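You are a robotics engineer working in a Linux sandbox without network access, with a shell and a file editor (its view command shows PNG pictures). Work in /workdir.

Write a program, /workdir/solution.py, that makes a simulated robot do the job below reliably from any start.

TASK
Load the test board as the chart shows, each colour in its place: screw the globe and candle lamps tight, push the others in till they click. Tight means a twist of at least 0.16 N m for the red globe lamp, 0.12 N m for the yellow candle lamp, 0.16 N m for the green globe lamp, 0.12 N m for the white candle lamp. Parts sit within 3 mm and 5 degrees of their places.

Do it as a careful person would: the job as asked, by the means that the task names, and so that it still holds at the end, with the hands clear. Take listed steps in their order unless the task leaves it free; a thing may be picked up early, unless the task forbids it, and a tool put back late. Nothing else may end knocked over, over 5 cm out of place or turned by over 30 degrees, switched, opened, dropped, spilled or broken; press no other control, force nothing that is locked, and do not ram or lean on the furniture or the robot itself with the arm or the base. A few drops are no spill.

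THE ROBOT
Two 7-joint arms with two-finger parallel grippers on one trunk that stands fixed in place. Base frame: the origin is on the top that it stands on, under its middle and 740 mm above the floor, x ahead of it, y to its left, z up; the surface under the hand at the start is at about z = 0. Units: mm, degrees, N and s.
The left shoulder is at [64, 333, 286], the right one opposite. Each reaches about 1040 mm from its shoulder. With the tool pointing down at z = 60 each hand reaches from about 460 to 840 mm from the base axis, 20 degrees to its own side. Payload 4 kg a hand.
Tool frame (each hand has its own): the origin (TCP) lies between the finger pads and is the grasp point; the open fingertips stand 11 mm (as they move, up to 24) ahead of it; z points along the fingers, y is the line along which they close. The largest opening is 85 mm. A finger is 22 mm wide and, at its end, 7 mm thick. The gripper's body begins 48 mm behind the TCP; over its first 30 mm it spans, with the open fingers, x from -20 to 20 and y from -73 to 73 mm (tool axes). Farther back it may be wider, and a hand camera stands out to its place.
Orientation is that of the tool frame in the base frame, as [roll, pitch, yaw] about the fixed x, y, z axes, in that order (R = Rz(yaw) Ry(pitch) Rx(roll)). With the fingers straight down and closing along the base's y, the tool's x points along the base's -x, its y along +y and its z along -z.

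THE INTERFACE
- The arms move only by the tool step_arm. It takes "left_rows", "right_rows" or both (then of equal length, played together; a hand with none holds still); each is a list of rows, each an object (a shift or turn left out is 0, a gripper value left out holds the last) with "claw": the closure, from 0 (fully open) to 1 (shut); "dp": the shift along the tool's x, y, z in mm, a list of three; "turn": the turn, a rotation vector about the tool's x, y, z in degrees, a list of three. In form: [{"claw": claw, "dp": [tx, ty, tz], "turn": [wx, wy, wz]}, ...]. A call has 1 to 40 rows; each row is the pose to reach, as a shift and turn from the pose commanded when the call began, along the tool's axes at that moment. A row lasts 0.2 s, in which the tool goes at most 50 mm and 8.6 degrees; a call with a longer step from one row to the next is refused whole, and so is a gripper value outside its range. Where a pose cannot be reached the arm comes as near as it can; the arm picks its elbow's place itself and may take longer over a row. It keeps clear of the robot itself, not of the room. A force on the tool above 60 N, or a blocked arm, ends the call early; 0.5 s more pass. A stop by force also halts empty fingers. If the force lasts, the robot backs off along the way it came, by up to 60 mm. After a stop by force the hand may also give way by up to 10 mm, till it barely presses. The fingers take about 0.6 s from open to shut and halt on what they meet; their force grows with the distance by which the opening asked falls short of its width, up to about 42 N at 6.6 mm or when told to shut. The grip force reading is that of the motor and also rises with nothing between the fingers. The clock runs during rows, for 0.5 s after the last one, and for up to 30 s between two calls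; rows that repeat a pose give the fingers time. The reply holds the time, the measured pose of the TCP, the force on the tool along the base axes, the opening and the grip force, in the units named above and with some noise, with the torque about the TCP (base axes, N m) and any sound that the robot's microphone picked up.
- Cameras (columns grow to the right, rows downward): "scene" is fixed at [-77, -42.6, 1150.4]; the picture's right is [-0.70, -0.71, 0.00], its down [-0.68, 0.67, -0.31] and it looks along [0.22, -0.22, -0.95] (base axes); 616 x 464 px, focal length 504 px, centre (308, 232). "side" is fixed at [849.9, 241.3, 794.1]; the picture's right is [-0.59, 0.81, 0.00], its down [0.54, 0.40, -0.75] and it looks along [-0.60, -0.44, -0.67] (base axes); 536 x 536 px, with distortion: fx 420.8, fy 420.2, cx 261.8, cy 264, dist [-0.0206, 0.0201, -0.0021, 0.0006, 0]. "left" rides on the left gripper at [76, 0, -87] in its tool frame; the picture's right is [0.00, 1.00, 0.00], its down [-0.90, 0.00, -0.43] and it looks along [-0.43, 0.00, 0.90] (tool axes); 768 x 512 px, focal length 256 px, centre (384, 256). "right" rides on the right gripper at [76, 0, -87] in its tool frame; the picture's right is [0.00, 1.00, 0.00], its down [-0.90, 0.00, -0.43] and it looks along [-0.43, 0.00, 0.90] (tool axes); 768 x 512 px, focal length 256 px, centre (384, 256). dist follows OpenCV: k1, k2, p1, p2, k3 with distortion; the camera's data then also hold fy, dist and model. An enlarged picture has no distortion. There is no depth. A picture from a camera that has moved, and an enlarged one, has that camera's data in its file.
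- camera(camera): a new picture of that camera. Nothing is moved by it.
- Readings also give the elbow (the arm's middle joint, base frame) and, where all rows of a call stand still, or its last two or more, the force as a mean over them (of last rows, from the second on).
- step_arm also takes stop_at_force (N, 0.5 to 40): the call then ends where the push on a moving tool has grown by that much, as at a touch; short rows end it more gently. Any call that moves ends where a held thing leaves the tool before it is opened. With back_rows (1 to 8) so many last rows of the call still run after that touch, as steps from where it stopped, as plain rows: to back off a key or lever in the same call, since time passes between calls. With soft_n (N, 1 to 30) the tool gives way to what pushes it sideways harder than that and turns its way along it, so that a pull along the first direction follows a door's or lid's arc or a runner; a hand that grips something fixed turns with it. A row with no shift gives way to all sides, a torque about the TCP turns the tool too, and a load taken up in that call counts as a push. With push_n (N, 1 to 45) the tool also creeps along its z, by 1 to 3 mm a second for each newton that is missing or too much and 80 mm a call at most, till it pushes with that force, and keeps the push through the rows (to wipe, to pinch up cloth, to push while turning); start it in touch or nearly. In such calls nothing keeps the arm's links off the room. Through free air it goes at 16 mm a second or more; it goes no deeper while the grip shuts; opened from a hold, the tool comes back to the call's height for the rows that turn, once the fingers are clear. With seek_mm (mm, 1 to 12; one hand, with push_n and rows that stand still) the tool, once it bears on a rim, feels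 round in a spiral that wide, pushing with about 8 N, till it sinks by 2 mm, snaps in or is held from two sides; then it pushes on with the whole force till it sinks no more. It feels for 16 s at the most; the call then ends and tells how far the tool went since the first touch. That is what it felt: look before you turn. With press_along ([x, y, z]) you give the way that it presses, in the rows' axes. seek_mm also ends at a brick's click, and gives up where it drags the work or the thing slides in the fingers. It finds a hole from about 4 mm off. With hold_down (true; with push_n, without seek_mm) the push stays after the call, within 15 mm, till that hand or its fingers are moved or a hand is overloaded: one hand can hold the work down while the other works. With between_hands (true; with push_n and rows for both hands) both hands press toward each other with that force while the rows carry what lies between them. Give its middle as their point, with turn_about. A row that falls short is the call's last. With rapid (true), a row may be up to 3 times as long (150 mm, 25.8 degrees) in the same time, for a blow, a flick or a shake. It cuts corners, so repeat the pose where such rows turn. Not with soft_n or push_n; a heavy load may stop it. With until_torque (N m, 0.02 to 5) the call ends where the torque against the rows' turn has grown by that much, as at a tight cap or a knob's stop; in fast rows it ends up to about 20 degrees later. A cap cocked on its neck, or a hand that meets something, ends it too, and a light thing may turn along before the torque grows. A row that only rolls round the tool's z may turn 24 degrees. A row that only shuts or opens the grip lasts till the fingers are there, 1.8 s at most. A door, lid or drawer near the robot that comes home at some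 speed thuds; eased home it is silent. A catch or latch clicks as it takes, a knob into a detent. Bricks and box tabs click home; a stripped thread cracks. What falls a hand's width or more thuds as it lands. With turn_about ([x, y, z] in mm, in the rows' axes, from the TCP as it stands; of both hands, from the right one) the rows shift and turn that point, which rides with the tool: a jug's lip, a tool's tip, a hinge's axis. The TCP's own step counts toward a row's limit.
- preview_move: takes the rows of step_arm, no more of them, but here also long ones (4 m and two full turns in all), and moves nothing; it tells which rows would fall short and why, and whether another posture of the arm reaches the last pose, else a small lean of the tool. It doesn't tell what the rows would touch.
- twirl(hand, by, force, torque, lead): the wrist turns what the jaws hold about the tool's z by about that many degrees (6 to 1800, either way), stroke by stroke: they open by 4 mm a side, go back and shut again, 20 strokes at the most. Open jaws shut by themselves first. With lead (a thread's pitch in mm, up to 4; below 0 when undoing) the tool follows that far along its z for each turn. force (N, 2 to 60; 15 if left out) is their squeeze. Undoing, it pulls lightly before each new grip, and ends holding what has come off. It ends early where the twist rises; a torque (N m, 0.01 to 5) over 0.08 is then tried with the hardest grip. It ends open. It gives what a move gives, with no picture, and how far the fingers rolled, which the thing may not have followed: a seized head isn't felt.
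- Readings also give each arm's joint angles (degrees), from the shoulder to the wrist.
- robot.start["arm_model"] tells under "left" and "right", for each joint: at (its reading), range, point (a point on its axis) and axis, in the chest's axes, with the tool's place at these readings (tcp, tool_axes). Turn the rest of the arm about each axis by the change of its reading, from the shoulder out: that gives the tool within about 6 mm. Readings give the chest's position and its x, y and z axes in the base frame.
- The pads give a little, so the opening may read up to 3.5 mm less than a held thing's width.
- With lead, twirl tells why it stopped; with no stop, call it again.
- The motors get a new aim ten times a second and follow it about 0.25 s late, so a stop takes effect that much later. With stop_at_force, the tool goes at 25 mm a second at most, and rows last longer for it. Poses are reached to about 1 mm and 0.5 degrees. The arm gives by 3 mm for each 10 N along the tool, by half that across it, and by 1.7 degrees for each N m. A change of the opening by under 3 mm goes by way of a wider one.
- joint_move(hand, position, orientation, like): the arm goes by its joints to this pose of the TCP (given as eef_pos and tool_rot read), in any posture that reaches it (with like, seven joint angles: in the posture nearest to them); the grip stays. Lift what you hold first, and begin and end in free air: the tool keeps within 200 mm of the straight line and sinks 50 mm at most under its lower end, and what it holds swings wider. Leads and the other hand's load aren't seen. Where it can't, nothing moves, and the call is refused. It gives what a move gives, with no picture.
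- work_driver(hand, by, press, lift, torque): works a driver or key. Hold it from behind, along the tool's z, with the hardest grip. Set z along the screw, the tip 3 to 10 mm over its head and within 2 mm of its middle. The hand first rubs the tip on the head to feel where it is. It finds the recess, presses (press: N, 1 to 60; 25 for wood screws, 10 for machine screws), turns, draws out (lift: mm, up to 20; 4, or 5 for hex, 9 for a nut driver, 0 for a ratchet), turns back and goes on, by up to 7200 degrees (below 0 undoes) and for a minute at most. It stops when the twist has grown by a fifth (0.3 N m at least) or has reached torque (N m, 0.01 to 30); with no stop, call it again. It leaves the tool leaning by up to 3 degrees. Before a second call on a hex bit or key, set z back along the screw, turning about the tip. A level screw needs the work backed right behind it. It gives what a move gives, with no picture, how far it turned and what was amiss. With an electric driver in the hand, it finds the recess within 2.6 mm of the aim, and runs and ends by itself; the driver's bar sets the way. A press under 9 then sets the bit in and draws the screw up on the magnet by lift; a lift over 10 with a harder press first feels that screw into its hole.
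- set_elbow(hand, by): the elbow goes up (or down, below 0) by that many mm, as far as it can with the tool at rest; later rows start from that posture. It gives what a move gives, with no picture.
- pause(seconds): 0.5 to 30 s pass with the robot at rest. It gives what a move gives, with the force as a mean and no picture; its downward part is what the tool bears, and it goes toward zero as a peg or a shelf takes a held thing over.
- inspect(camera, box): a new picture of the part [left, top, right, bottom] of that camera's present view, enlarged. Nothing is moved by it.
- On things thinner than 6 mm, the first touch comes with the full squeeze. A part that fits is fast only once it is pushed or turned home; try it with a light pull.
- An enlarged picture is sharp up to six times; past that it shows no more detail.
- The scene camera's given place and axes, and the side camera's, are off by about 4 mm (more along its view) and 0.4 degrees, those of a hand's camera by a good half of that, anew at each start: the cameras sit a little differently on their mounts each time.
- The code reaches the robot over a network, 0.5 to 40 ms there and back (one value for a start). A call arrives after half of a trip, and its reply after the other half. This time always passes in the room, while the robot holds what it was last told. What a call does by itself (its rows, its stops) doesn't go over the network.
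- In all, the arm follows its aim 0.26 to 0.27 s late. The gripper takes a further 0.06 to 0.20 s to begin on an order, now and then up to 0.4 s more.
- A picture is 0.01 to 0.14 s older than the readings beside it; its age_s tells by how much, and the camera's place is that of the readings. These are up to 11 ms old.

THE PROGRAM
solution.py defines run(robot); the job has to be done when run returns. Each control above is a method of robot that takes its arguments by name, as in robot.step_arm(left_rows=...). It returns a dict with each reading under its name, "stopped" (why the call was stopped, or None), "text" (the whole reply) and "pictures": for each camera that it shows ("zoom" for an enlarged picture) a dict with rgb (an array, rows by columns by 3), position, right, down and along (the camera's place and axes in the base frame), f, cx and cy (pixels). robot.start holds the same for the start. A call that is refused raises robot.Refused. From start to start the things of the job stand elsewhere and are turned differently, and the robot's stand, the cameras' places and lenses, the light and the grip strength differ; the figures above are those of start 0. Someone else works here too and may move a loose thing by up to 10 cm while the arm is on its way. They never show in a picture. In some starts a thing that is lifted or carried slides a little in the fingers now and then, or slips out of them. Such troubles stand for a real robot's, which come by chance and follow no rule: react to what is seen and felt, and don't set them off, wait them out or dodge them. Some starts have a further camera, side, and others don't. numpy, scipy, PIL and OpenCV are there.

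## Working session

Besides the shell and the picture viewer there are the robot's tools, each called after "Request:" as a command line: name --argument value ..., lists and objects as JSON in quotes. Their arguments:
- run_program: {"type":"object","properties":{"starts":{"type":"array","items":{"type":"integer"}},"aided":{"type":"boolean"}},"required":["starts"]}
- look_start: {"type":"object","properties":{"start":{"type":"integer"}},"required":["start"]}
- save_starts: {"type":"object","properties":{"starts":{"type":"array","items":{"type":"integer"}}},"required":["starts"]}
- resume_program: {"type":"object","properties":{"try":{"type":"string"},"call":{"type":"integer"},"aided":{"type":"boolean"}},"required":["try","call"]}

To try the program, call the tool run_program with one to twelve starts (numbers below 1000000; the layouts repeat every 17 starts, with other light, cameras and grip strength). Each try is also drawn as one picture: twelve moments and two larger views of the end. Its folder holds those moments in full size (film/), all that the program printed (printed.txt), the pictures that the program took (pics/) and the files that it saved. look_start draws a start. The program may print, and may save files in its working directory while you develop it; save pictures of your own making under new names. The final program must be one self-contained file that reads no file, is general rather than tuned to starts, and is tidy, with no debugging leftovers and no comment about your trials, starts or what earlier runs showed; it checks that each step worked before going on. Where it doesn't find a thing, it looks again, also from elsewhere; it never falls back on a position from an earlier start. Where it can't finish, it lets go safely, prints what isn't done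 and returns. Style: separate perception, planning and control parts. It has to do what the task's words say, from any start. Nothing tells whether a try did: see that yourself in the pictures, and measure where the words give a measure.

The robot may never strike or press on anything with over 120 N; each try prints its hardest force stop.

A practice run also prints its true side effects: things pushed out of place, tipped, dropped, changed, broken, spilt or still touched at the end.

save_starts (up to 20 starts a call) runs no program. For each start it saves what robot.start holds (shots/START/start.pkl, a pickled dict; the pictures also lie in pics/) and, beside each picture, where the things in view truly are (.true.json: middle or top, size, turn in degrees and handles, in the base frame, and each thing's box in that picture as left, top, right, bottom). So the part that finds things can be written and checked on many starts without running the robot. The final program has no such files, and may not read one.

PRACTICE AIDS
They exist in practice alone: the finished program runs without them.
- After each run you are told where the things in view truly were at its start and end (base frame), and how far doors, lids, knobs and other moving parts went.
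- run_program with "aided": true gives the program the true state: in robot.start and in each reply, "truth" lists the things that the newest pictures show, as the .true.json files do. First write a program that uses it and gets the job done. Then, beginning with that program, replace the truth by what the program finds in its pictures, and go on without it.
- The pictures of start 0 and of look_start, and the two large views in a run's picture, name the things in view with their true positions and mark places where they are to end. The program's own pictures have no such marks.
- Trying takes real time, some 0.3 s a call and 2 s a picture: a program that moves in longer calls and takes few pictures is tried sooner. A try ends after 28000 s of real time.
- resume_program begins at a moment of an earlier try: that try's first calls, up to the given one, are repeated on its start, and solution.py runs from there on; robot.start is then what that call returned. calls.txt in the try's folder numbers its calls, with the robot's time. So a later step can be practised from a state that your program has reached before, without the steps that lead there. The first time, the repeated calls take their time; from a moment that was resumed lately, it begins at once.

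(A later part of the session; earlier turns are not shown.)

```bash
cd /workdir; cat src/46_grasps.py src/48_sockets.py
```

```text
@dataclass(eq=False)
class Grip:
    """A way to hold a lamp."""
    tool: np.ndarray        # in the lamp's frame
    hold: Hold
    cost: float
    opening: float = None   # with which the fingers come to it

    @property
    def lean(self):
        return angle_between(self.tool[:3, 2], -UP)


@dataclass(eq=False)
class Transfer:
    """A plan to take a lamp with one hand and to bring it to a target pose."""
    side: str
    grip: Grip
    target: np.ndarray
    into_socket: bool
    cost: float


def grips_on(kind, T):
    """The ways to close the jaws on a lamp in a pose. The tool may lean about the line of the jaws,
    and on a lamp that lies low the pads may bear near their ends."""
    level = heading(np.cross(T[2, :3], UP))
    for hold in kind.holds:
        bites = ((14, 0),) if stands(T) else ((14, 0), (9, 3), (6, 5), (4, 7), (3, 8.5), (0, 11))[:5 + hold.flat]
        directions = hold.directions or level + np.arange(0, 360, 15)
        leans = [lean for lean in LEANS if abs(lean) > 60 or not hold.on_base]
        for direction, lean, height in itertools.product(directions, leans, hold.heights):
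            frame = pose(UP * height) @ turn(UP * (direction - 90)) @ turn(X_AXIS * 180) @ turn(Y_AXIS * lean)
            rise = (T @ frame)[2, :3]
            if abs(rise[1]) > (0.75 if hold.directions else 0.3) or rise[2] > -0.4:
                continue
            cost = hold.cost + 0.2 * hold.heights.index(height) + 4 * abs(rise[1]) + 2 * (1 + rise[2])
            sight = angle_between(place(frame, HAND_CAMERA[:3, 3]) - kind.heart, UP)     # 0 shows only the lamp's top
            cost += 0.6 * (kind is SPOT and sight < 45) + 0.08 * max(26 - sight, 0)
            for i, (depth, aside) in enumerate(bites):
                shift = (np.sign(rise[0]) * aside * (abs(rise[0]) > 0.1), 0, depth - fingertip(hold.width))
                yield Grip(frame @ pose(shift), hold, cost + 0.15 * i ** 2 * (0.5 if hold.flat else 1))


def way_out(tool, length):
    """A pose from which the fingers come to a tool pose: above it, in the plane of the pads."""
    return pose(unit(UP - tool[:3, 1] * tool[2, 1]) * length) @ tool


def above_lamp(kind, T, grip):
    """The tool pose on the way to a grip at which the fingertips are just clear of the lamp's top."""
    tips = place(T @ grip.tool, grid((-PAD_HALF_WIDTH, PAD_HALF_WIDTH), [0], [fingertip(grip.opening)]))
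    return way_out(T @ grip.tool, place(T, kind.corners)[:, 2].max() - tips[:, 2].min() + 18)


def room_to_let_go(router, tool, width):
    """The least distance from any obstacle of a hand that opens at a pose and rises from it."""
    return router.clearance([raised(tool, h) for h in (0, 15, 35, 60, 90, 125)], width + RELEASE_GAP, limit=8.0)


class TransferPlanner:
    """Chooses a hand, a grip and a target pose for a lamp. The routers leave that lamp out.
    Some variety in the grips' costs keeps it from repeating a plan that has failed."""

    def __init__(self, kind, start, routers, states, variety=0):
        self.kind, self.start, self.routers, self.states, self.known = kind, start, routers, states, {}
        self.own = Obstacles(solid.moved(start) for solid in kind.solids)
        random = np.random.default_rng(variety)
        self.grips = [replace(grip, cost=grip.cost + random.uniform(0, 0.4 * variety)) for grip in grips_on(kind, start)]

    def once(self, key, function, *arguments):
            self.known[key] = function(*arguments)

    def grip_penalty(self, side, grip):
        """Sets the opening for a grip and returns a cost for the lack of room around it; inf if it collides."""
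        router, tool, width = self.routers[side], self.start @ grip.tool, grip.hold.width
        room, points = router.clearance([tool], width, limit=8.0), hand_points(round(width))
        knuckles = points[points[:, 2] < fingertip(width) - PAD_LENGTH - 1]
        if room < 1.2 or self.own.distance(place(tool, knuckles), 1.0).min() < -0.5:
            return np.inf
        options, corridor = [], np.array([way_out(tool, length) for length in (0, 10, 22, 36, 52, 70, 95, 125)])
        for extra in (22, 15, 9):
            points = place(corridor, hand_points(round(width + extra)))
            rooms = router.for_hand.distance(points, 8.0).min(1)
            if rooms.min() > 1.2 and rooms[4:].min() > 6 and self.own.distance(points[:4], 3.0).min() > 1.5:
                options.append((0.2 * (8 - min(rooms.min(), room)) + 0.06 * (22 - extra), width + extra))
                if rooms.min() >= room:
                    break
        penalty, grip.opening = min(options, default=(np.inf, None))
        return penalty

    def target_penalty(self, side, tool, width):
        room = room_to_let_go(self.routers[side], tool, width)
        return 0.2 * (8 - room) if room > 1.0 else np.inf

    def reachable(self, targets, sides, into_socket):
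        """(cost, side, grip's index, target's index) for the transfers with both ends within reach."""
        tools, found = np.array([grip.tool for grip in self.grips]).reshape(-1, 4, 4), []
        taking, placing = self.start @ tools[:, None], targets @ tools[:, None]
        lean = angle_between(placing[..., :3, 2], -UP)
        base = (lean / 40) ** 2 + [[np.inf if into_socket and g.hold.on_base else g.cost] for g in self.grips]
        base += (lean > 1) * (1.2 if self.kind.lead and into_socket else 0.2)
        for side in sides:
            model = self.routers[side].model
            strains = [np.maximum(model.strain(T), model.strain(raised(T, 70))) for T in (taking, placing)]
            costs = base + 2.5 * (strains[0] ** 2 + strains[1] ** 2) + np.abs(model.roll(placing) - model.roll(taking)) / 400
            costs += bool(self.kind.lead and into_socket) * (model.roll(placing) + 180) / 300
            found += [(costs[g, t], side, g, t) for g, t in np.argwhere(np.maximum(*strains) < 0.95)]
        return found

    def approach(self, side, grip):
        """The path on which an arm comes to the lamp and lifts it, with its state at the end; or None."""
        router, tool = self.routers[side], self.start @ grip.tool
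        state, lifting = replace(self.states[side], opening=grip.opening), [tool, way_out(tool, LIFT)]
        coming = router.with_solids(self.own.solids).route(state, above_lamp(self.kind, self.start, grip))
        joints = coming and router.follow(coming[1], lifting)
        return None if joints is None else (coming[0] + lifting, ArmState(lifting[-1], joints, grip.hold.width))

    def whole_path(self, side, grip, goal):
        """The path on which an arm takes the lamp and brings the tool to a goal, or None."""
        router, (coming, lifted) = self.routers[side], self.once((side, grip), self.approach, side, grip)
        carrying = router.route(lifted, raised(goal, HOVER), place(inverse(grip.tool), self.kind.skin))
        return coming + carrying[0] + [goal] if carrying and router.follow(carrying[1], [goal]) is not None else None

    def best(self, targets, into_socket, sides=SIDES, limit=np.inf):
        """The cheapest transfer to one of some target poses that an arm can do from end to end, or None.
        Each comes up to three times: to have its room checked, to have its path checked, and as a last resort."""
        queue = [(*entry, 0) for entry in self.reachable(targets, sides, into_socket)] if len(targets) else []
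        heapq.heapify(queue)
        failures = collections.Counter()
        while queue and queue[0][0] < limit and failures.total() < 60:
            cost, side, g, t, stage = heapq.heappop(queue)
            grip = self.grips[g]
            goal, transfer = targets[t] @ grip.tool, Transfer(side, grip, targets[t], into_socket, cost)
            if stage == 0:
                cost += self.once(grip, self.grip_penalty, side, grip)
                if cost < np.inf:
                    key = (np.round(goal, 1) + 0.0).tobytes(), grip.hold
                    cost += self.once(key, self.target_penalty, side, goal, grip.hold.width)
                    heapq.heappush(queue, (cost, side, g, t, 1))
            elif stage == 2:
                return transfer
            elif failures[side, g] < 3 and self.once((side, grip), self.approach, side, grip):
                if path := self.whole_path(side, grip, goal):
                    if self.routers[side].approves(path):
                        return transfer
                    heapq.heappush(queue, (cost + DISAPPROVED, side, g, t, 2))
                failures[side, g] += 1
        return None


def socket_targets(world, lamp):
    """The poses in which a lamp can go into its socket: a plug fits two ways, a thread any way."""
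    seat = raised(world.seat(lamp), THREAD_TURNS * lamp.kind.lead)
    return np.array([seat @ turn(UP * yaw) for yaw in range(0, 360, 15 if lamp.kind.lead else 180)])


def resting_poses(world, lamp, upright):
    """Poses of a lamp, standing or lying and with all headings, on the roomiest parts of the bench."""
    spots = grid(spaced(150, 450, 25), world.board[1, 3] + spaced(-500, 500, 25), [15])
    room = obstacles_around(world, lamp).distance(spots, 120.0)
    spots = spots[distinct(spots, np.where(room > 55, room - norm(spots - lamp.pose[:3, 3]) / 50, -np.inf), 90, 10)]
    axis, tilt = lamp.pose[:3, 2], 0.0 if upright else lamp.kind.lying_tilt
    T = turn(swing(UP, axis) * (tilt / max(angle_between(UP, axis), 1e-6) - 1)) @ pose(axes=lamp.pose[:3, :3])
    T = T @ pose(-lamp.kind.heart)
    T = raised(T, -place(T, lamp.kind.corners)[:, 2].min())
    return np.array([flat_pose(x, y, yaw) @ T for x, y, _ in spots for yaw in range(0, 360, 30)]).reshape(-1, 4, 4)


def handiest(poses, kind, routers):
    """Those poses of a lamp in which an arm can take it as it would hold it over its socket, the easiest first."""
    if not len(poses):
        return poses
    grips = [grip for grip in grips_on(kind, poses[0]) if grip.lean < 50]
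    tools = poses[:, None] @ np.array([grip.tool for grip in sorted(grips, key=lambda grip: grip.cost)[:40]])
    strain = np.min([router.model.strain(tools).min(1) for router in routers.values()], axis=0)
    return poses[[i for i in np.argsort(strain, kind="stable") if strain[i] < 0.6]]


def plan_transfer(world, lamp, routers, states, sides):
    """A transfer of a lamp by one of some hands, rather by the first; or None. It goes into the socket or,
    where that is awkward or too early, to a pose from which it will be easy."""
    kind, upright = lamp.kind, stands(lamp.pose)
    planner = TransferPlanner(kind, lamp.pose, routers, states, max(lamp.tries - 1, 0))
    sockets = socket_targets(world, lamp)
    standing = resting_poses(world, lamp, True) if kind.steady and not upright else []
    limit = np.inf if upright else AWKWARD

    def by_way_of_bench():
        for T in handiest(resting_poses(world, lamp, upright), kind, routers)[:40]:
            if transfer := planner.best(T[None], False, sides):
                later = TransferPlanner(kind, T, routers, states)
                if later.best(sockets, True, limit=limit) or later.best(standing, False, limit=limit):
                    return transfer
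        return None

    direct = None
    if upright or not world.is_early(lamp):
        direct = planner.best(sockets, True, sides[:1], EASY) or planner.best(sockets, True, sides, limit)
    return (direct or planner.best(standing, False, sides, limit) or by_way_of_bench()
            or planner.best(sockets, True, sides))


def plan_putting_down(world, lamp, router, state, held):
    """A pose on a free part of the bench, like the one it was taken from, to which a held lamp can go; or None."""
    targets = resting_poses(world, lamp, stands(lamp.pose))
    tools = targets @ inverse(held)
    for i in np.argsort(router.effort(state, tools) + 20 * router.model.strain(tools) ** 2)[:40]:
        if room_to_let_go(router, tools[i], state.opening) > 1.0:
            route = router.route(state, raised(tools[i], HOVER), place(held, lamp.kind.skin))
            if route and router.follow(route[1], [tools[i]]) is not None:
                return targets[i]
    return None


def arm_effort(model, points):
    """How hard it is for an arm to get to some points with its fingers straight down: above 1 it has to lean them."""
    tools = np.array([model.upright(point * (1, 1, 0) + UP * 90) for point in points])
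    return (model.strain(tools) ** 2).sum() + norm(tools[:, :3, 3] - model.foot).sum() / 2000


def likely_side(models, points, active):
    """The side whose hand gets to some points most easily."""
    return min(models, key=lambda side: arm_effort(models[side], points) + 0.1 * (side != active))


def held_between_pads(held, grip):
    """The pose that a lamp takes in the tool's frame when the jaws close: in their middle, and square to them."""
    planned, point = inverse(grip.tool), UP * grip.tool[2, 3]
    if grip.hold.flat:
        held = turn(swing(held[:3, :3] @ grip.tool[:3, 1], Y_AXIS), place(held, point)) @ held
    return pose(Y_AXIS * (place(planned, point) - place(held, point))) @ held


def plan_rise(model, state, top):
    """A path straight up to some height, or as far as the arm can go."""
    path, joints = [], state.joints
    for height in spaced(0, max(top - state.tool[2, 3], 0), 20)[1:]:
        result = model.follow(joints, [way_out(state.tool, height)])
        if result is None:
            break
        path, joints = path + [way_out(state.tool, height)], result[0]
    return path


def plan_catch(router, state, seat, lead):
    """Tool poses that turn a held lamp about its socket's axis, by up to a quarter turn, so that its thread takes."""
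    path, joints = [], state.joints
    for angle in range(6, 91, 6):
        tool = raised(turn(UP * -angle, seat[:3, 3]) @ state.tool, -lead * angle / 360)
        joints = router.follow(joints, [tool])
        if joints is None or router.model.strain(tool) > 0.97 or room_to_let_go(router, tool, state.opening) < 2:
            break
        path.append(tool)
    return path


def roll_room(router, state, sign):
    """By how many degrees the tool can roll one way (1 or -1) from where it is."""
    joints, angle, roll = state.joints, 0.0, router.model.roll(state.tool)
    while sign * roll + angle < 140:
        joints = router.follow(joints, [state.tool @ turn(UP * sign * (angle + 10))])
        if joints is None or np.abs(joints[6] - router.model.limits[6]).min() < 15:
            break
        angle += 10
    return angle


def screwing_pose(model, lamp, roll):
    """The tool pose in which the jaws are round an upright lamp, right on its axis."""
    hold = lamp.kind.holds[0]
    return model.upright(lamp.pose[:3, 3] + UP * (hold.heights[0] + fingertip(hold.width) - 14), roll)
```

```bash
cd /workdir; cat src/60_control.py src/70_scout.py
```

```text
# ======================================================================================
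# Control
# ======================================================================================

TOUCH_FORCE, PRESS_FORCE = 4.0, 14.0
SCREWING_SQUEEZE = 3.6      # mm; with this grip the pads slip on a lamp before it is overtightened


class Setback(Exception):
    """A step did not work as planned."""


class Hand:
    """Moves one arm and keeps its newest readings."""

    def __init__(self, robot, side, readings):
        self.robot, self.side, self.readings = robot, side, readings
        self.model = ArmModel(robot.start, side)
        self.sounds = ""        # all that was heard since it was last cleared
        self.stuck = False      # whether its posture kept it from following a path

    def call(self, name, **arguments):
        try:
            reply = getattr(self.robot, name)(**arguments)
        except self.robot.Refused as refusal:
            raise Setback(f"a call was refused ({refusal})") from refusal
        self.readings.update(reply)
        self.sounds += str(reply.get("heard", ""))
        return reply

    def read(self, name):
        return np.array(self.readings[f"{self.side}_{name}"], float)

    @property
    def tool(self):
        return pose(self.read("eef_pos"), Rotation.from_euler("xyz", self.read("tool_rot"), degrees=True).as_matrix())

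    @property
    def opening(self):
        return float(np.clip(self.read("width"), 0, FULL_OPENING))

    @property
    def state(self):
        return ArmState(self.tool, self.read("joint angles"), self.opening)

    @property
    def solids(self):
        return self.model.solids(self.read("joint angles"))

    @property
    def cramped(self):
        """Whether the arm is stuck, or has its shoulder joints wound far against each other."""
        return self.stuck or abs(self.read("joint angles")[2]) > 75

    def rows(self, path, opening=None):
        back = inverse(self.tool)
        rows = [{"dp": (back @ T)[:3, 3].tolist(), "turn": turn_vector(back @ T).tolist()} for T in path]
        if opening is not None:
            rows[0]["claw"] = float(np.clip(1 - opening / FULL_OPENING, 0, 1))
        return rows

    def play(self, rows, **options):
        """Runs rows; returns why they were stopped, or None."""
        return self.call("step_arm", **{f"{self.side}_rows": rows}, **options)["stopped"]

    def approves(self, path):
        """Asks the robot whether the arm would get along a path."""
        rows = self.rows(path[::-(len(path) // 40 + 1)][::-1])
        try:
            return "every row is in reach" in self.call("preview_move", **{f"{self.side}_rows": rows})["text"]
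        except Setback:
            return True

    def travel(self, path, opening=None):
        """Follows a path through free air."""
        while path:
            turned = np.cumsum([0] + [norm(turn_vector(inverse(a) @ b)) for a, b in zip(path, path[1:30])])
            count = int((turned < 160).sum())
            stop = self.play(self.rows(sweep(self.tool, path[0], shift=49, angle=8.5) + path[1:count], opening))
            if stop:
                raise Setback(f"a move was stopped ({stop})")
            if not self.is_at(path[count - 1], 12.0):
                self.stuck = True
                raise Setback("the arm fell short of a pose")
            path, opening = path[count:], None

    def is_at(self, goal, within):
        """Whether the tool is within so many mm and degrees of a pose."""
        error = inverse(self.tool) @ goal
        return max(norm(error[:3, 3]), norm(turn_vector(error))) < within

    def rise(self, height=LOOK_HEIGHTS[0]):
        """Takes the fingers straight up until they are above all lamps, or as far as the arm can go."""
        path = plan_rise(self.model, self.state, height)
        if path and (stop := self.play(self.rows(path))):
            raise Setback(f"a move was stopped ({stop})")

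    def swing_to(self, state):
        """Moves the arm by its joints to a state high above the bench."""
        angles = Rotation.from_matrix(state.tool[:3, :3]).as_euler("xyz", degrees=True)
        self.call("joint_move", hand=self.side, position=state.tool[:3, 3].tolist(), orientation=angles.tolist(),
                  like=state.joints.tolist())
        self.stuck = False

    def move_to(self, goal, step=25.0):
        self.travel(sweep(self.tool, goal, shift=step))

    def settle(self, goal, within=0.6, tries=3):
        """Corrects the tool's pose until it is close to a goal."""
        for _ in range(tries):
            if not self.is_at(goal, within):
                self.move_to(goal)

    def feel_to(self, goal, force=TOUCH_FORCE, step=4.0):
        """Moves slowly to a goal, or until it touches something; returns how many mm before the goal that was."""
        shift = max(step, norm(goal[:3, 3] - self.tool[:3, 3]) / 38)
        stop = self.play(self.rows(sweep(self.tool, goal, shift=shift)), stop_at_force=force)
        return norm(goal[:3, 3] - self.tool[:3, 3]) if stop else 0.0

    def press_down(self, force, **options):
        self.play([{}] * 4, push_n=force, press_along=(-self.tool[2, :3]).tolist(), **options)

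    def set_opening(self, opening):
        self.play(self.rows([self.tool], opening))

    def holds(self, width):
        return -5.0 < self.opening - width < 3.0

    def roll_by(self, angle, lead=0.0, **options):
        """Rolls the tool about its own z, going ahead by a lead for each turn; returns why it was stopped, or None."""
        angles = np.linspace(0, angle, int(abs(angle) / 15) + 2)[1:]
        return self.play([{"dp": [0, 0, lead * a / 360], "turn": [0, 0, a]} for a in angles], **options)

    def twist_further(self, angle):
        """Turns the tool on a little and returns the torque with which it then twists what it holds."""
        self.play([{"turn": [0, 0, angle]}] * 4)
        return -self.read("torque") @ self.tool[:3, 2]

    def tighten(self, angle, lead, torque):
        """Turns what is held by up to an angle, in small steps once it gets snug; returns whether a torque was reached."""
        end, snug = self.model.roll(self.tool) + angle, False
        for _ in range(16):
            left = end - self.model.roll(self.tool)
            if left < 4:
                break
            if not snug:
                snug = self.roll_by(left, lead, until_torque=0.1) is not None
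            elif (twist := self.twist_further(3.5)) >= torque:
                return True
            else:
                snug = twist > 0.07
        return False

    def lift_elbow(self):
        if self.model.elbow_drop(self.read("joint angles")) > 35:
            self.call("set_elbow", hand=self.side, by=300)


class Eyes:
    """Takes pictures and makes views of them."""

    def __init__(self, robot, hands):
        self.robot, self.hands = robot, hands
        self.optics = {side: Optics(HAND_CAMERA) for side in SIDES}
        self.optics["scene"] = Optics(camera_pose(robot.start["pictures"]["scene"]))

    def view(self, camera, picture):
        arms = [solid for side, hand in self.hands.items() for solid in hand.solids[:2 if side == camera else None]]
        carrier = (self.hands[camera].tool, self.hands[camera].opening) if camera in SIDES else ()
        return View(picture, self.optics[camera], arms, *carrier)

    def wide(self, camera):
        return self.view(camera, self.robot.camera(camera=camera)["pictures"][camera])

    def zoom(self, side, points, margin=12.0):
        """An enlarged view of some points, with a margin in mm around them."""
        frame = zoom_frame(self.hands[side].tool, points, margin)
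        return self.view(side, self.robot.inspect(camera=side, box=frame)["pictures"]["zoom"])

    def balance(self, views):
        """Sets the colours of each camera from its wide views."""
        for optics in self.optics.values():
            optics.balance([view.rgb for view in views if view.optics is optics])
        for view in views:
            view.forget_labels()


# ======================================================================================
# The job
# ======================================================================================

class Cell:
    """The robot with what it knows of its bench."""

    def __init__(self, robot):
        readings = dict(robot.start)
        self.hands = {side: Hand(robot, side, readings) for side in SIDES}
        self.models = {side: hand.model for side, hand in self.hands.items()}
        self.eyes = Eyes(robot, self.hands)
        self.world = World([model.column for model in self.models.values()])
        self.active = None      # the side of the hand at work

    def other(self, hand):
        return self.hands[SIDES[hand.side == SIDES[0]]]

    def router(self, hand, without=(), socket=None):
        return Router(self.world, hand.model, self.other(hand).solids, without, socket, hand.approves)

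    def park(self, hand):
        """Draws an arm up and out of the way, and gives it an easy posture."""
        goal = plan_parking(self.world, hand.model)
        if not hand.is_at(goal.tool, 20.0):
            path = None if hand.stuck else self.router(hand).way_to(hand.state, goal.tool)
            hand.travel(path) if path else hand.rise(SWING_HEIGHT)
        if hand.cramped or not hand.is_at(goal.tool, 20.0):
            hand.swing_to(goal)

    def engage(self, side):
        """Parks the other arm and returns the hand that is to work."""
        hand, self.active = self.hands[side], side
        self.park(self.other(hand))
        if hand.cramped:
            self.park(hand)
        hand.lift_elbow()
        return hand

    def nearest_hand(self, points):
        return self.engage(likely_side(self.models, points, self.active))


class Scout:
    """Moves the cameras about to find the things on the bench and to measure them."""

    def __init__(self, cell):
        self.cell, self.world, self.eyes = cell, cell.world, cell.eyes
        self.visited = []

    def survey(self):
        """Finds the board, reads the chart and finds the lamps."""
        for hand in self.cell.hands.values():
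            hand.rise(SURVEY_HEIGHT)
        views = [self.eyes.wide(camera) for camera in self.eyes.optics]
        self.eyes.balance(views)
        find_fixtures(self.world, views)
        views += self.overview(self.bench_cells())
        self.eyes.balance(views)
        find_fixtures(self.world, views)
        if self.world.board is None or self.world.chart is None:
            raise Setback("the board and its chart were not found")
        views += self.board_views()
        calibrate(self.world, views)
        measure_chart(self.world, views)
        find_carriers(self.world, views)
        self.read_chart(views)
        for lamp in sorted(self.world.lamps, key=lambda lamp: (lamp.colour not in HUES, lamp.colour)):
            merit, T = LampSearch(self.world, lamp, views).find()
            lamp.pose = T if merit > DOUBTFUL else None

    def bench_cells(self):
        middle, half = (0, 700) if self.world.board is None else (self.world.board[1, 3], 520)
        return grid(spaced(60, 560, 60), middle + spaced(-half, half, 60), [30])

    def overview(self, cells, close=False):
        """Yields views from new places until each of some cells has been shown about three times."""
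        need = np.full(len(cells), 3.0)
        distances = {side: norm(cells - model.foot) for side, model in self.cell.models.items()}
        for side in sorted(SIDES, key=lambda side: distances[side].mean()):
            own = distances[side] < np.minimum(*distances.values()) + 150
            if not own.any() or need[own].mean() < 0.5:
                continue
            hand = self.cell.engage(side)
            for _ in range(6):
                state = replace(hand.state, opening=FULL_OPENING)
                path = plan_overview(self.cell.router(hand), state, cells[own], need[own], self.visited[-12:])
                if not path:
                    break
                hand.travel(path, FULL_OPENING)
                hand.lift_elbow()
                self.visited.append(hand.tool)
                view = self.eyes.zoom(side, cells, 40) if close else self.eyes.wide(side)
                need = np.maximum(need - well_seen(view, cells), 0)
                yield view

    def look(self, hand, points, slant, earlier=(), lamp=None):
        """Brings a hand's camera to where it sees some points, or a lamp's plug, well; returns whether it could."""
        blockers = Obstacles(self.world.solids([lamp]) + self.world.columns + self.cell.other(hand).solids)
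        details = plug_points(lamp) if lamp and lamp.kind.plug_top else points
        state = replace(hand.state, opening=FULL_OPENING)
        path = plan_look(self.cell.router(hand), state, points, slant, earlier, blockers, details)
        hand.travel(path, FULL_OPENING)
        return bool(path)

    def socket_tops(self):
        return place(self.world.board, [(x, y, kind.socket_top + 6) for kind, x, y in SOCKETS])

    def board_views(self):
        """Close views of the sockets from above by both hands, each with its camera turned three ways."""
        tops, views = self.socket_tops(), []
        for side in sorted(SIDES, key=lambda side: side != self.cell.active):
            hand, own = self.cell.engage(side), []
            near = tops[np.argsort(norm(tops - hand.model.foot))[:5]]
            for _ in range(3):
                if self.look(hand, near, 15, own):
                    own.append(self.eyes.zoom(side, near, 30))
            views += own
        return views

    def read_chart(self, views):
        cells = place(self.world.chart @ SHEET, [(x, y, 5) for x, y in CHART_CELLS])
        looks = []
        while not read_chart(self.world, looks or views):
            hand = self.cell.nearest_hand([self.world.board[:3, 3]])
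            if len(looks) > 3 or not self.look(hand, cells, 55, looks):
                raise Setback("the chart could not be read")
            looks.append(self.eyes.zoom(hand.side, cells, 30))

    def find_again(self, lamp):
        """Looks for a lamp near its last place, then farther around, then all over the bench."""
        views = []
        for reach in (130.0, 300.0, None) if lamp.last_seen is not None else (None,):
            centre = reach and lamp.last_seen * (1, 1, 0)
            cells = centre + grid(*[np.linspace(-reach, reach, 5)] * 2, [30]) if reach else self.bench_cells()
            merit, T = 0.0, None
            for view in self.overview(cells, close=True):
                views.append(view)
                if len(views) > 2:
                    merit, T = LampSearch(self.world, lamp, views).find(centre, reach)
                if merit > SURE:
                    break
            if merit > (LIKELY if reach else DOUBTFUL):
                lamp.pose = T
                return
        raise Setback(f"the {lamp} was not found")

    def missing(self, view, lamps):
        """Those of some lamps that a view doesn't show in their places."""
        near = [lamp for lamp in lamps if lamp.pose is not None and norm(lamp.pose[:3, 3] - view.eye) < 500]
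        return [lamp for lamp in near if presence(self.world, lamp, view) < ABSENT]

    def examine(self, hand, lamp):
        """Measures a lamp from close by, from several sides if it lies or has a plug; returns the views."""
        kind, views = lamp.kind, []
        plain = stands(lamp.pose) and not kind.plug_top
        while len(views) < 5 and self.look(hand, lamp.points, 35 if plain else 55, views, lamp):
            if not views:
                self.check_others(self.eyes.wide(hand.side), lamp)
            views.append(self.eyes.zoom(hand.side, lamp.points, 12 if stands(lamp.pose) else 25))
            self.check_presence(lamp, views[-1])
            if len(views) < (1 if plain else 2 if stands(lamp.pose) else 3):
                continue
            if not stands(lamp.pose):
                merit, T = LampSearch(self.world, lamp, views).find(place(lamp.pose, kind.heart), 40.0)
                lamp.pose = T if merit > DOUBTFUL else lamp.pose
            self.measure(lamp, views)
            if not kind.plug_top:
                break
            clearness, lamp.pose = find_plug(lamp, lamp.pose, views, obstacles_around(self.world, lamp))
            if clearness > CLEAR_PLUG:
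                break
        return views

    def check_others(self, view, lamp):
        """Makes sure that the other loose lamps are still where the paths take them to be."""
        moved = self.missing(view, [other for other in self.world.lamps
                                    if other is not lamp and not other.done and other.tries < FEW_TRIES])
        for other in moved:
            other.tries += 1
            other.lose()
        if moved:
            raise Setback(f"the {moved[0]} is no longer where it was")

    def check_presence(self, lamp, view):
        if self.missing(view, [lamp]):
            lamp.lose()
            raise Setback(f"the {lamp} is no longer where it was")

    def measure(self, lamp, views):
        """Refines a lamp's pose, and makes sure that it is the lamp of that colour."""
        quality, T = measure_lamp(self.world, lamp, views)
        if quality < (FAIR_FIT if lamp.tries < FEW_TRIES else POOR_FIT):
            lamp.lose()
            raise Setback(f"the {lamp} could not be measured")
        if colour_lead(lamp, T, views, obstacles_around(self.world, lamp)) < -0.4:
            twin = self.world.twin(lamp)
            lamp.lose(None if twin.done or twin.pose is None else twin.pose[:3, 3])
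            twin.pose = twin.pose if twin.done else T
            raise Setback(f"the {twin} was taken for the {lamp}")
        lamp.pose = T

    def check_board(self):
        """Looks over the board once more and forgets the lamps that are not in their sockets after all."""
        tops = self.socket_tops()
        hand = self.cell.nearest_hand(tops)
        if self.look(hand, tops + UP * 40, 15):
            for lamp in self.missing(self.eyes.zoom(hand.side, tops + UP * 40, 40), self.world.lamps):
                lamp.tries += 1
                lamp.lose()
```

```bash
cd /workdir; cat src/74_loader.py src/78_run.py
```

```text
@dataclass(eq=False)
class Load:
    """A lamp in a hand."""
    hand: Hand
    lamp: Lamp
    hold: Hold
    held: np.ndarray        # the lamp's pose in the tool's frame

    @property
    def pose(self):
        return self.hand.tool @ self.held

    def tool_for(self, T):
        return T @ inverse(self.held)


class Loader:
    """Puts lamps into their sockets."""

    def __init__(self, cell, scout):
        self.cell, self.scout, self.world, self.eyes = cell, scout, cell.world, cell.eyes
        self.load = None

    def advance(self, lamp):
        """Does the next step for a lamp. A setback may leave it anywhere on the way."""
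        if lamp.pose is None:
            self.scout.find_again(lamp)
            height = self.world.height_in_socket(lamp)
            if height is not None:
                lamp.done, lamp.threaded = lamp.felt_home and height < 4, bool(lamp.kind.lead) and stands(lamp.pose)
                lamp.pose = raised(self.world.seat(lamp), max(height, 0)) if lamp.done or lamp.threaded else lamp.pose
        elif lamp.threaded:
            self.screw_home(lamp)
        else:
            self.bring(lamp)

    def bring(self, lamp):
        """Takes a lamp to its socket, or to a place from which it can be taken there."""
        lamp.felt_home = False
        hand = self.cell.nearest_hand([lamp.pose[:3, 3], self.world.seat(lamp)[:3, 3]])
        views = self.scout.examine(hand, lamp)
        transfer = self.plan(lamp, (hand.side, self.cell.other(hand).side))
        if transfer and transfer.side != hand.side:
            transfer = self.plan(lamp, (transfer.side,)) or self.plan(lamp, (hand.side,))
        if not transfer:
            lamp.blocked = True
            raise Setback(f"no way was found to move the {lamp}")
        self.pick(self.cell.hands[transfer.side], lamp, transfer.grip, views)
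        for other in self.world.lamps:
            other.blocked = False
        if not transfer.into_socket:
            lamp.tries += 1
            self.set_down(transfer.target)
            return
        self.carry(transfer.target, lamp.socket)
        if lamp.kind.lead:
            self.start_thread(transfer.target)
        else:
            self.plug_in(transfer.target)

    def plan(self, lamp, sides):
        """Engages the first of some hands, and plans a transfer of a lamp by one of them."""
        hand = self.cell.engage(sides[0])
        other, parked = self.cell.other(hand), hand.model.solids(plan_parking(self.world, hand.model).joints)
        routers = {hand.side: self.cell.router(hand, [lamp], lamp.socket),
                   other.side: Router(self.world, other.model, parked, [lamp], lamp.socket)}
        return plan_transfer(self.world, lamp, routers, {hand.side: hand.state, other.side: other.state}, sides)

    def go(self, hand, router, goal, load=None, opening=None):
        path = router.way_to(replace(hand.state, opening=opening or hand.opening), goal, load)
        if not path:
            raise Setback("no clear way was found")
        hand.travel(path, opening)

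    def pick(self, hand, lamp, grip, views):
        """Comes down on a lamp, measuring it again on the way, closes the jaws on it and lifts it."""
        planned = lamp.pose @ grip.tool

        def measure_again():
            views.append(self.eyes.zoom(hand.side, lamp.points))
            self.scout.check_presence(lamp, views[-1])
            self.scout.measure(lamp, views)
            change = inverse(planned) @ lamp.pose @ grip.tool
            if norm(change[:3, 3]) > 6 or norm(turn_vector(change)) > 10:
                raise Setback(f"the {lamp} is not quite where it was")

        self.go(hand, self.cell.router(hand), above_lamp(lamp.kind, lamp.pose, grip), opening=grip.opening)
        measure_again()
        hand.settle(above_lamp(lamp.kind, lamp.pose, grip), within=1.5, tries=1)
        if hand.feel_to(lamp.pose @ grip.tool) > 4:
            raise Setback(f"the hand met something on its way to the {lamp}")
        measure_again()
        hand.settle(lamp.pose @ grip.tool, within=0.8)
        if not hand.is_at(lamp.pose @ grip.tool, 3.0):
            raise Setback(f"the hand did not get to the {lamp}")
        held = inverse(hand.tool) @ lamp.pose
        hand.set_opening(0)
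        if not hand.holds(grip.hold.width):
            hand.set_opening(grip.opening)
            lamp.lose()
            raise Setback(f"the fingers did not close on the {lamp} as they should")
        self.load = Load(hand, lamp, grip.hold, held_between_pads(held, grip))
        if hand.feel_to(way_out(hand.tool, LIFT), force=12) > 6:
            self.check_grip()
            self.let_go(lamp.pose)
            lamp.lose()
            raise Setback(f"the {lamp} did not come free")
        self.look_at_load()

    def check_grip(self):
        if not self.load.hand.holds(self.load.hold.width):
            raise Setback(f"the {self.load.lamp} is not in the fingers as it should be")

    def look_at_load(self):
        """Measures how the lamp sits in the fingers."""
        load = self.load
        self.check_grip()
        view = self.eyes.zoom(load.hand.side, place(load.pose, load.lamp.kind.corners), 16)
        quality, held = measure_held(self.world, load.lamp, view, load.held)
        if quality > POOR_FIT:
            load.held = held

    def carry(self, target, socket=None):
        load = self.load
        router = self.cell.router(load.hand, [load.lamp], socket)
        self.go(load.hand, router, raised(load.tool_for(target), HOVER), place(load.held, load.lamp.kind.skin))

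    def enter(self, target):
        """Lowers the held lamp toward a pose in its socket until it touches; returns how far above that pose it stops."""
        load = self.load
        self.look_at_load()
        goal = load.tool_for(target)
        above = raised(goal, load.lamp.kind.socket_top - target[2, 3] + 6)
        load.hand.move_to(above)
        load.hand.settle(above)
        load.hand.feel_to(raised(goal, -6), step=2.5)
        self.check_grip()
        return load.pose[2, 3] - target[2, 3]

    def withdraw(self, target):
        hand = self.load.hand
        hand.move_to(raised(hand.tool, target[2, 3] + HOVER - 10 - self.load.pose[2, 3]))

    def plug_in(self, target):
        """Pushes the held lamp in until it clicks. If it stays on the rim, it feels for the opening, turned a little."""
        hand, lamp = self.load.hand, self.load.lamp
        attempts = [(0, 3), (0, 3), (0, 5)]
        attempts += [(yaw, 3) for yaw in (9, -9, 18, -18)] * (not lamp.kind.steady)
        for yaw, seek in attempts:
            hand.sounds = ""
            if self.enter(target @ turn(UP * yaw)) < 3.5 or "snap" in hand.sounds:
                hand.press_down(PRESS_FORCE)
            if "snap" not in hand.sounds:
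                hand.press_down(PRESS_FORCE, seek_mm=seek)
            if "snap" in hand.sounds:
                lamp.felt_home = True
                self.let_go(target)
                self.confirm(hand, lamp)
                return
            self.withdraw(target)
        raise Setback(f"the {lamp} did not click in")

    def start_thread(self, target):
        """Sets the held lamp into its socket and turns it so that its thread takes."""
        hand, lamp = self.load.hand, self.load.lamp
        for seek in (0, 0) if lamp.tries < 2 else (0, 4, 4):
            if self.enter(target) > 5 and seek:
                hand.press_down(8, seek_mm=seek)
            if self.load.pose[2, 3] - target[2, 3] <= 5:
                break
            self.withdraw(target)
        else:
            raise Setback(f"the {lamp} did not go into its socket")
        path = plan_catch(self.cell.router(hand, [lamp], lamp.socket), hand.state, target, lamp.kind.lead)
        if path:
            hand.play(hand.rows(path), until_torque=0.15)
        lamp.threaded = True
        self.let_go(raised(target, -lamp.kind.lead * len(path) / 60))

    def screw_home(self, lamp):
        """Turns a lamp whose thread has taken, stroke by stroke, until it is tight."""
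        hand, kind = self.cell.hands[self.cell.active], lamp.kind
        if angle_between(hand.tool[:3, 2], -UP) > 8 or norm(hand.tool[:3, 3] - place(lamp.pose, kind.heart)) > 30:
            hand = self.reach_round(lamp)
        width, router = kind.holds[0].width, self.cell.router(hand, [lamp], lamp.socket)
        for stroke in range(9):
            hand.settle(screwing_pose(hand.model, lamp, hand.model.roll(hand.tool)), within=1.5, tries=1)
            hand.roll_by(-roll_room(router, hand.state, -1))
            hand.settle(screwing_pose(hand.model, lamp, hand.model.roll(hand.tool)), within=0.8, tries=2)
            hand.set_opening(width - SCREWING_SQUEEZE if stroke < 5 else 0)
            start = hand.model.roll(hand.tool)
            present = hand.holds(width) and hand.opening > width - SCREWING_SQUEEZE + 1.2
            lamp.felt_home = present and hand.tighten(roll_room(router, hand.state, 1), kind.lead, 2 * kind.tight)
            sunk = kind.lead * (hand.model.roll(hand.tool) - start) / 360
            lamp.pose = raised(lamp.pose, -min(sunk, lamp.pose[2, 3] - SEAT_HEIGHT))
            hand.set_opening(width + RELEASE_GAP)
            if lamp.felt_home:
                lamp.pose = self.world.seat(lamp)
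                self.confirm(hand, lamp)
                return
            if not present:
                break
        lamp.lose()
        raise Setback(f"the {lamp} did not get tight")

    def reach_round(self, lamp):
        """Puts the open jaws of a hand round a lamp in its socket, from straight above."""
        self.cell.hands[self.cell.active].rise()
        hand = self.cell.nearest_hand([lamp.pose[:3, 3]])
        opening, router = lamp.kind.holds[0].width + 22, self.cell.router(hand, [lamp], lamp.socket)
        goal = max((screwing_pose(hand.model, lamp, roll) for roll in (-90, -60, -120, -30, 0, 30, 60, 90)),
                   key=lambda tool: router.clearance([tool], opening, limit=6.0))
        self.go(hand, self.cell.router(hand), raised(goal, 60), opening=opening)
        self.scout.check_presence(lamp, self.eyes.zoom(hand.side, lamp.points))
        hand.settle(raised(goal, 60), within=1.5, tries=1)
        if hand.feel_to(goal) > 4:
            lamp.lose()
            raise Setback(f"the hand met something on its way to the {lamp}")
        return hand

    def let_go(self, T):
        """Opens the jaws on the held lamp, which is now in a pose."""
        load, self.load = self.load, None
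        load.lamp.pose = T
        load.hand.set_opening(load.hold.width + RELEASE_GAP)

    def confirm(self, hand, lamp):
        """Takes the hand up, and looks whether the lamp is home in its socket."""
        hand.rise()
        lamp.done = stands_there(self.world, lamp, self.eyes.zoom(hand.side, lamp.points))
        if not lamp.done:
            lamp.lose()
            raise Setback(f"the {lamp} does not look home in its socket")

    def set_down(self, target):
        """Lowers the held lamp onto the bench and lets go of it."""
        hand = self.load.hand
        self.carry(target)
        self.look_at_load()
        goal = self.load.tool_for(target)
        hand.move_to(raised(goal, 10))
        hand.settle(raised(goal, 10))
        hand.feel_to(raised(goal, -5), force=2.5, step=1.5)
        self.let_go(target)
        hand.rise()

    def recover(self):
        """After a setback: puts down what is held, takes the hands up, and frees an arm that is stuck."""
        load = self.load
        for _ in range(2):
            if self.load and load.hand.holds(load.hold.width):
                with contextlib.suppress(Setback):
                    load.hand.rise()
                    router = self.cell.router(load.hand, [load.lamp])
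                    target = plan_putting_down(self.world, load.lamp, router, load.hand.state, load.held)
                    self.set_down(load.lamp.pose if target is None else target)
        if self.load:
            self.load = None
            load.lamp.lose(load.hand.tool[:3, 3])
            with contextlib.suppress(Setback):
                if load.hand.opening > 3:
                    load.hand.feel_to(raised(load.hand.tool, -150))
                load.hand.set_opening(load.hold.width + RELEASE_GAP)
        for hand in self.cell.hands.values():
            with contextlib.suppress(Setback):
                hand.rise()
                if hand.stuck:
                    self.cell.park(hand)


def next_lamp(cell):
    """The lamp to work on. Lost ones are found first. Threads come before plugs, but before both come lamps that are
    in the way. Those that lie or are hard to reach come first, while there is most room. Troublesome ones wait."""
    world = cell.world
    blocked = [lamp for lamp in world.lamps if lamp.blocked and lamp.pose is not None]

    def rank(lamp):
        troubled = lamp.tries >= MANY_TRIES
        if lamp.pose is None:
            return troubled, -1
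        in_the_way = lamp.tries < FEW_TRIES and world.lies_by_threads(lamp)
        in_the_way |= any(norm(other.points - lamp.points[:, None]).min() < 80 for other in blocked)
        ends = [lamp.pose[:3, 3], world.seat(lamp)[:3, 3]]
        side = likely_side(cell.models, ends, cell.active)
        return (troubled, lamp.blocked, not lamp.threaded, not in_the_way, not lamp.kind.lead, stands(lamp.pose),
                arm_effort(cell.models[side], ends) < 1.1, side != cell.active)

    return min((lamp for lamp in world.lamps if not lamp.done and lamp.tries < MOST_TRIES), key=rank, default=None)


def load_board(cell):
    scout = Scout(cell)
    loader = Loader(cell, scout)

    def attempt(step, *arguments):
        try:
            step(*arguments)
        except Setback as setback:
            print(f"Setback: {setback}.")
            loader.recover()
            return False
        return True

    if any(attempt(scout.survey) for _ in range(4)):
        while lamp := next_lamp(cell):
            if not attempt(loader.advance, lamp):
                lamp.tries += 1
            if not next_lamp(cell):
                attempt(scout.check_board)
    for hand in cell.hands.values():
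        attempt(cell.park, hand)


def run(robot):
    cell = Cell(robot)
    load_board(cell)
    left = [str(lamp) for lamp in cell.world.lamps if not lamp.done]
    print("Not done: " + ", ".join(left) + "." if left else "All lamps are in their sockets.")
```

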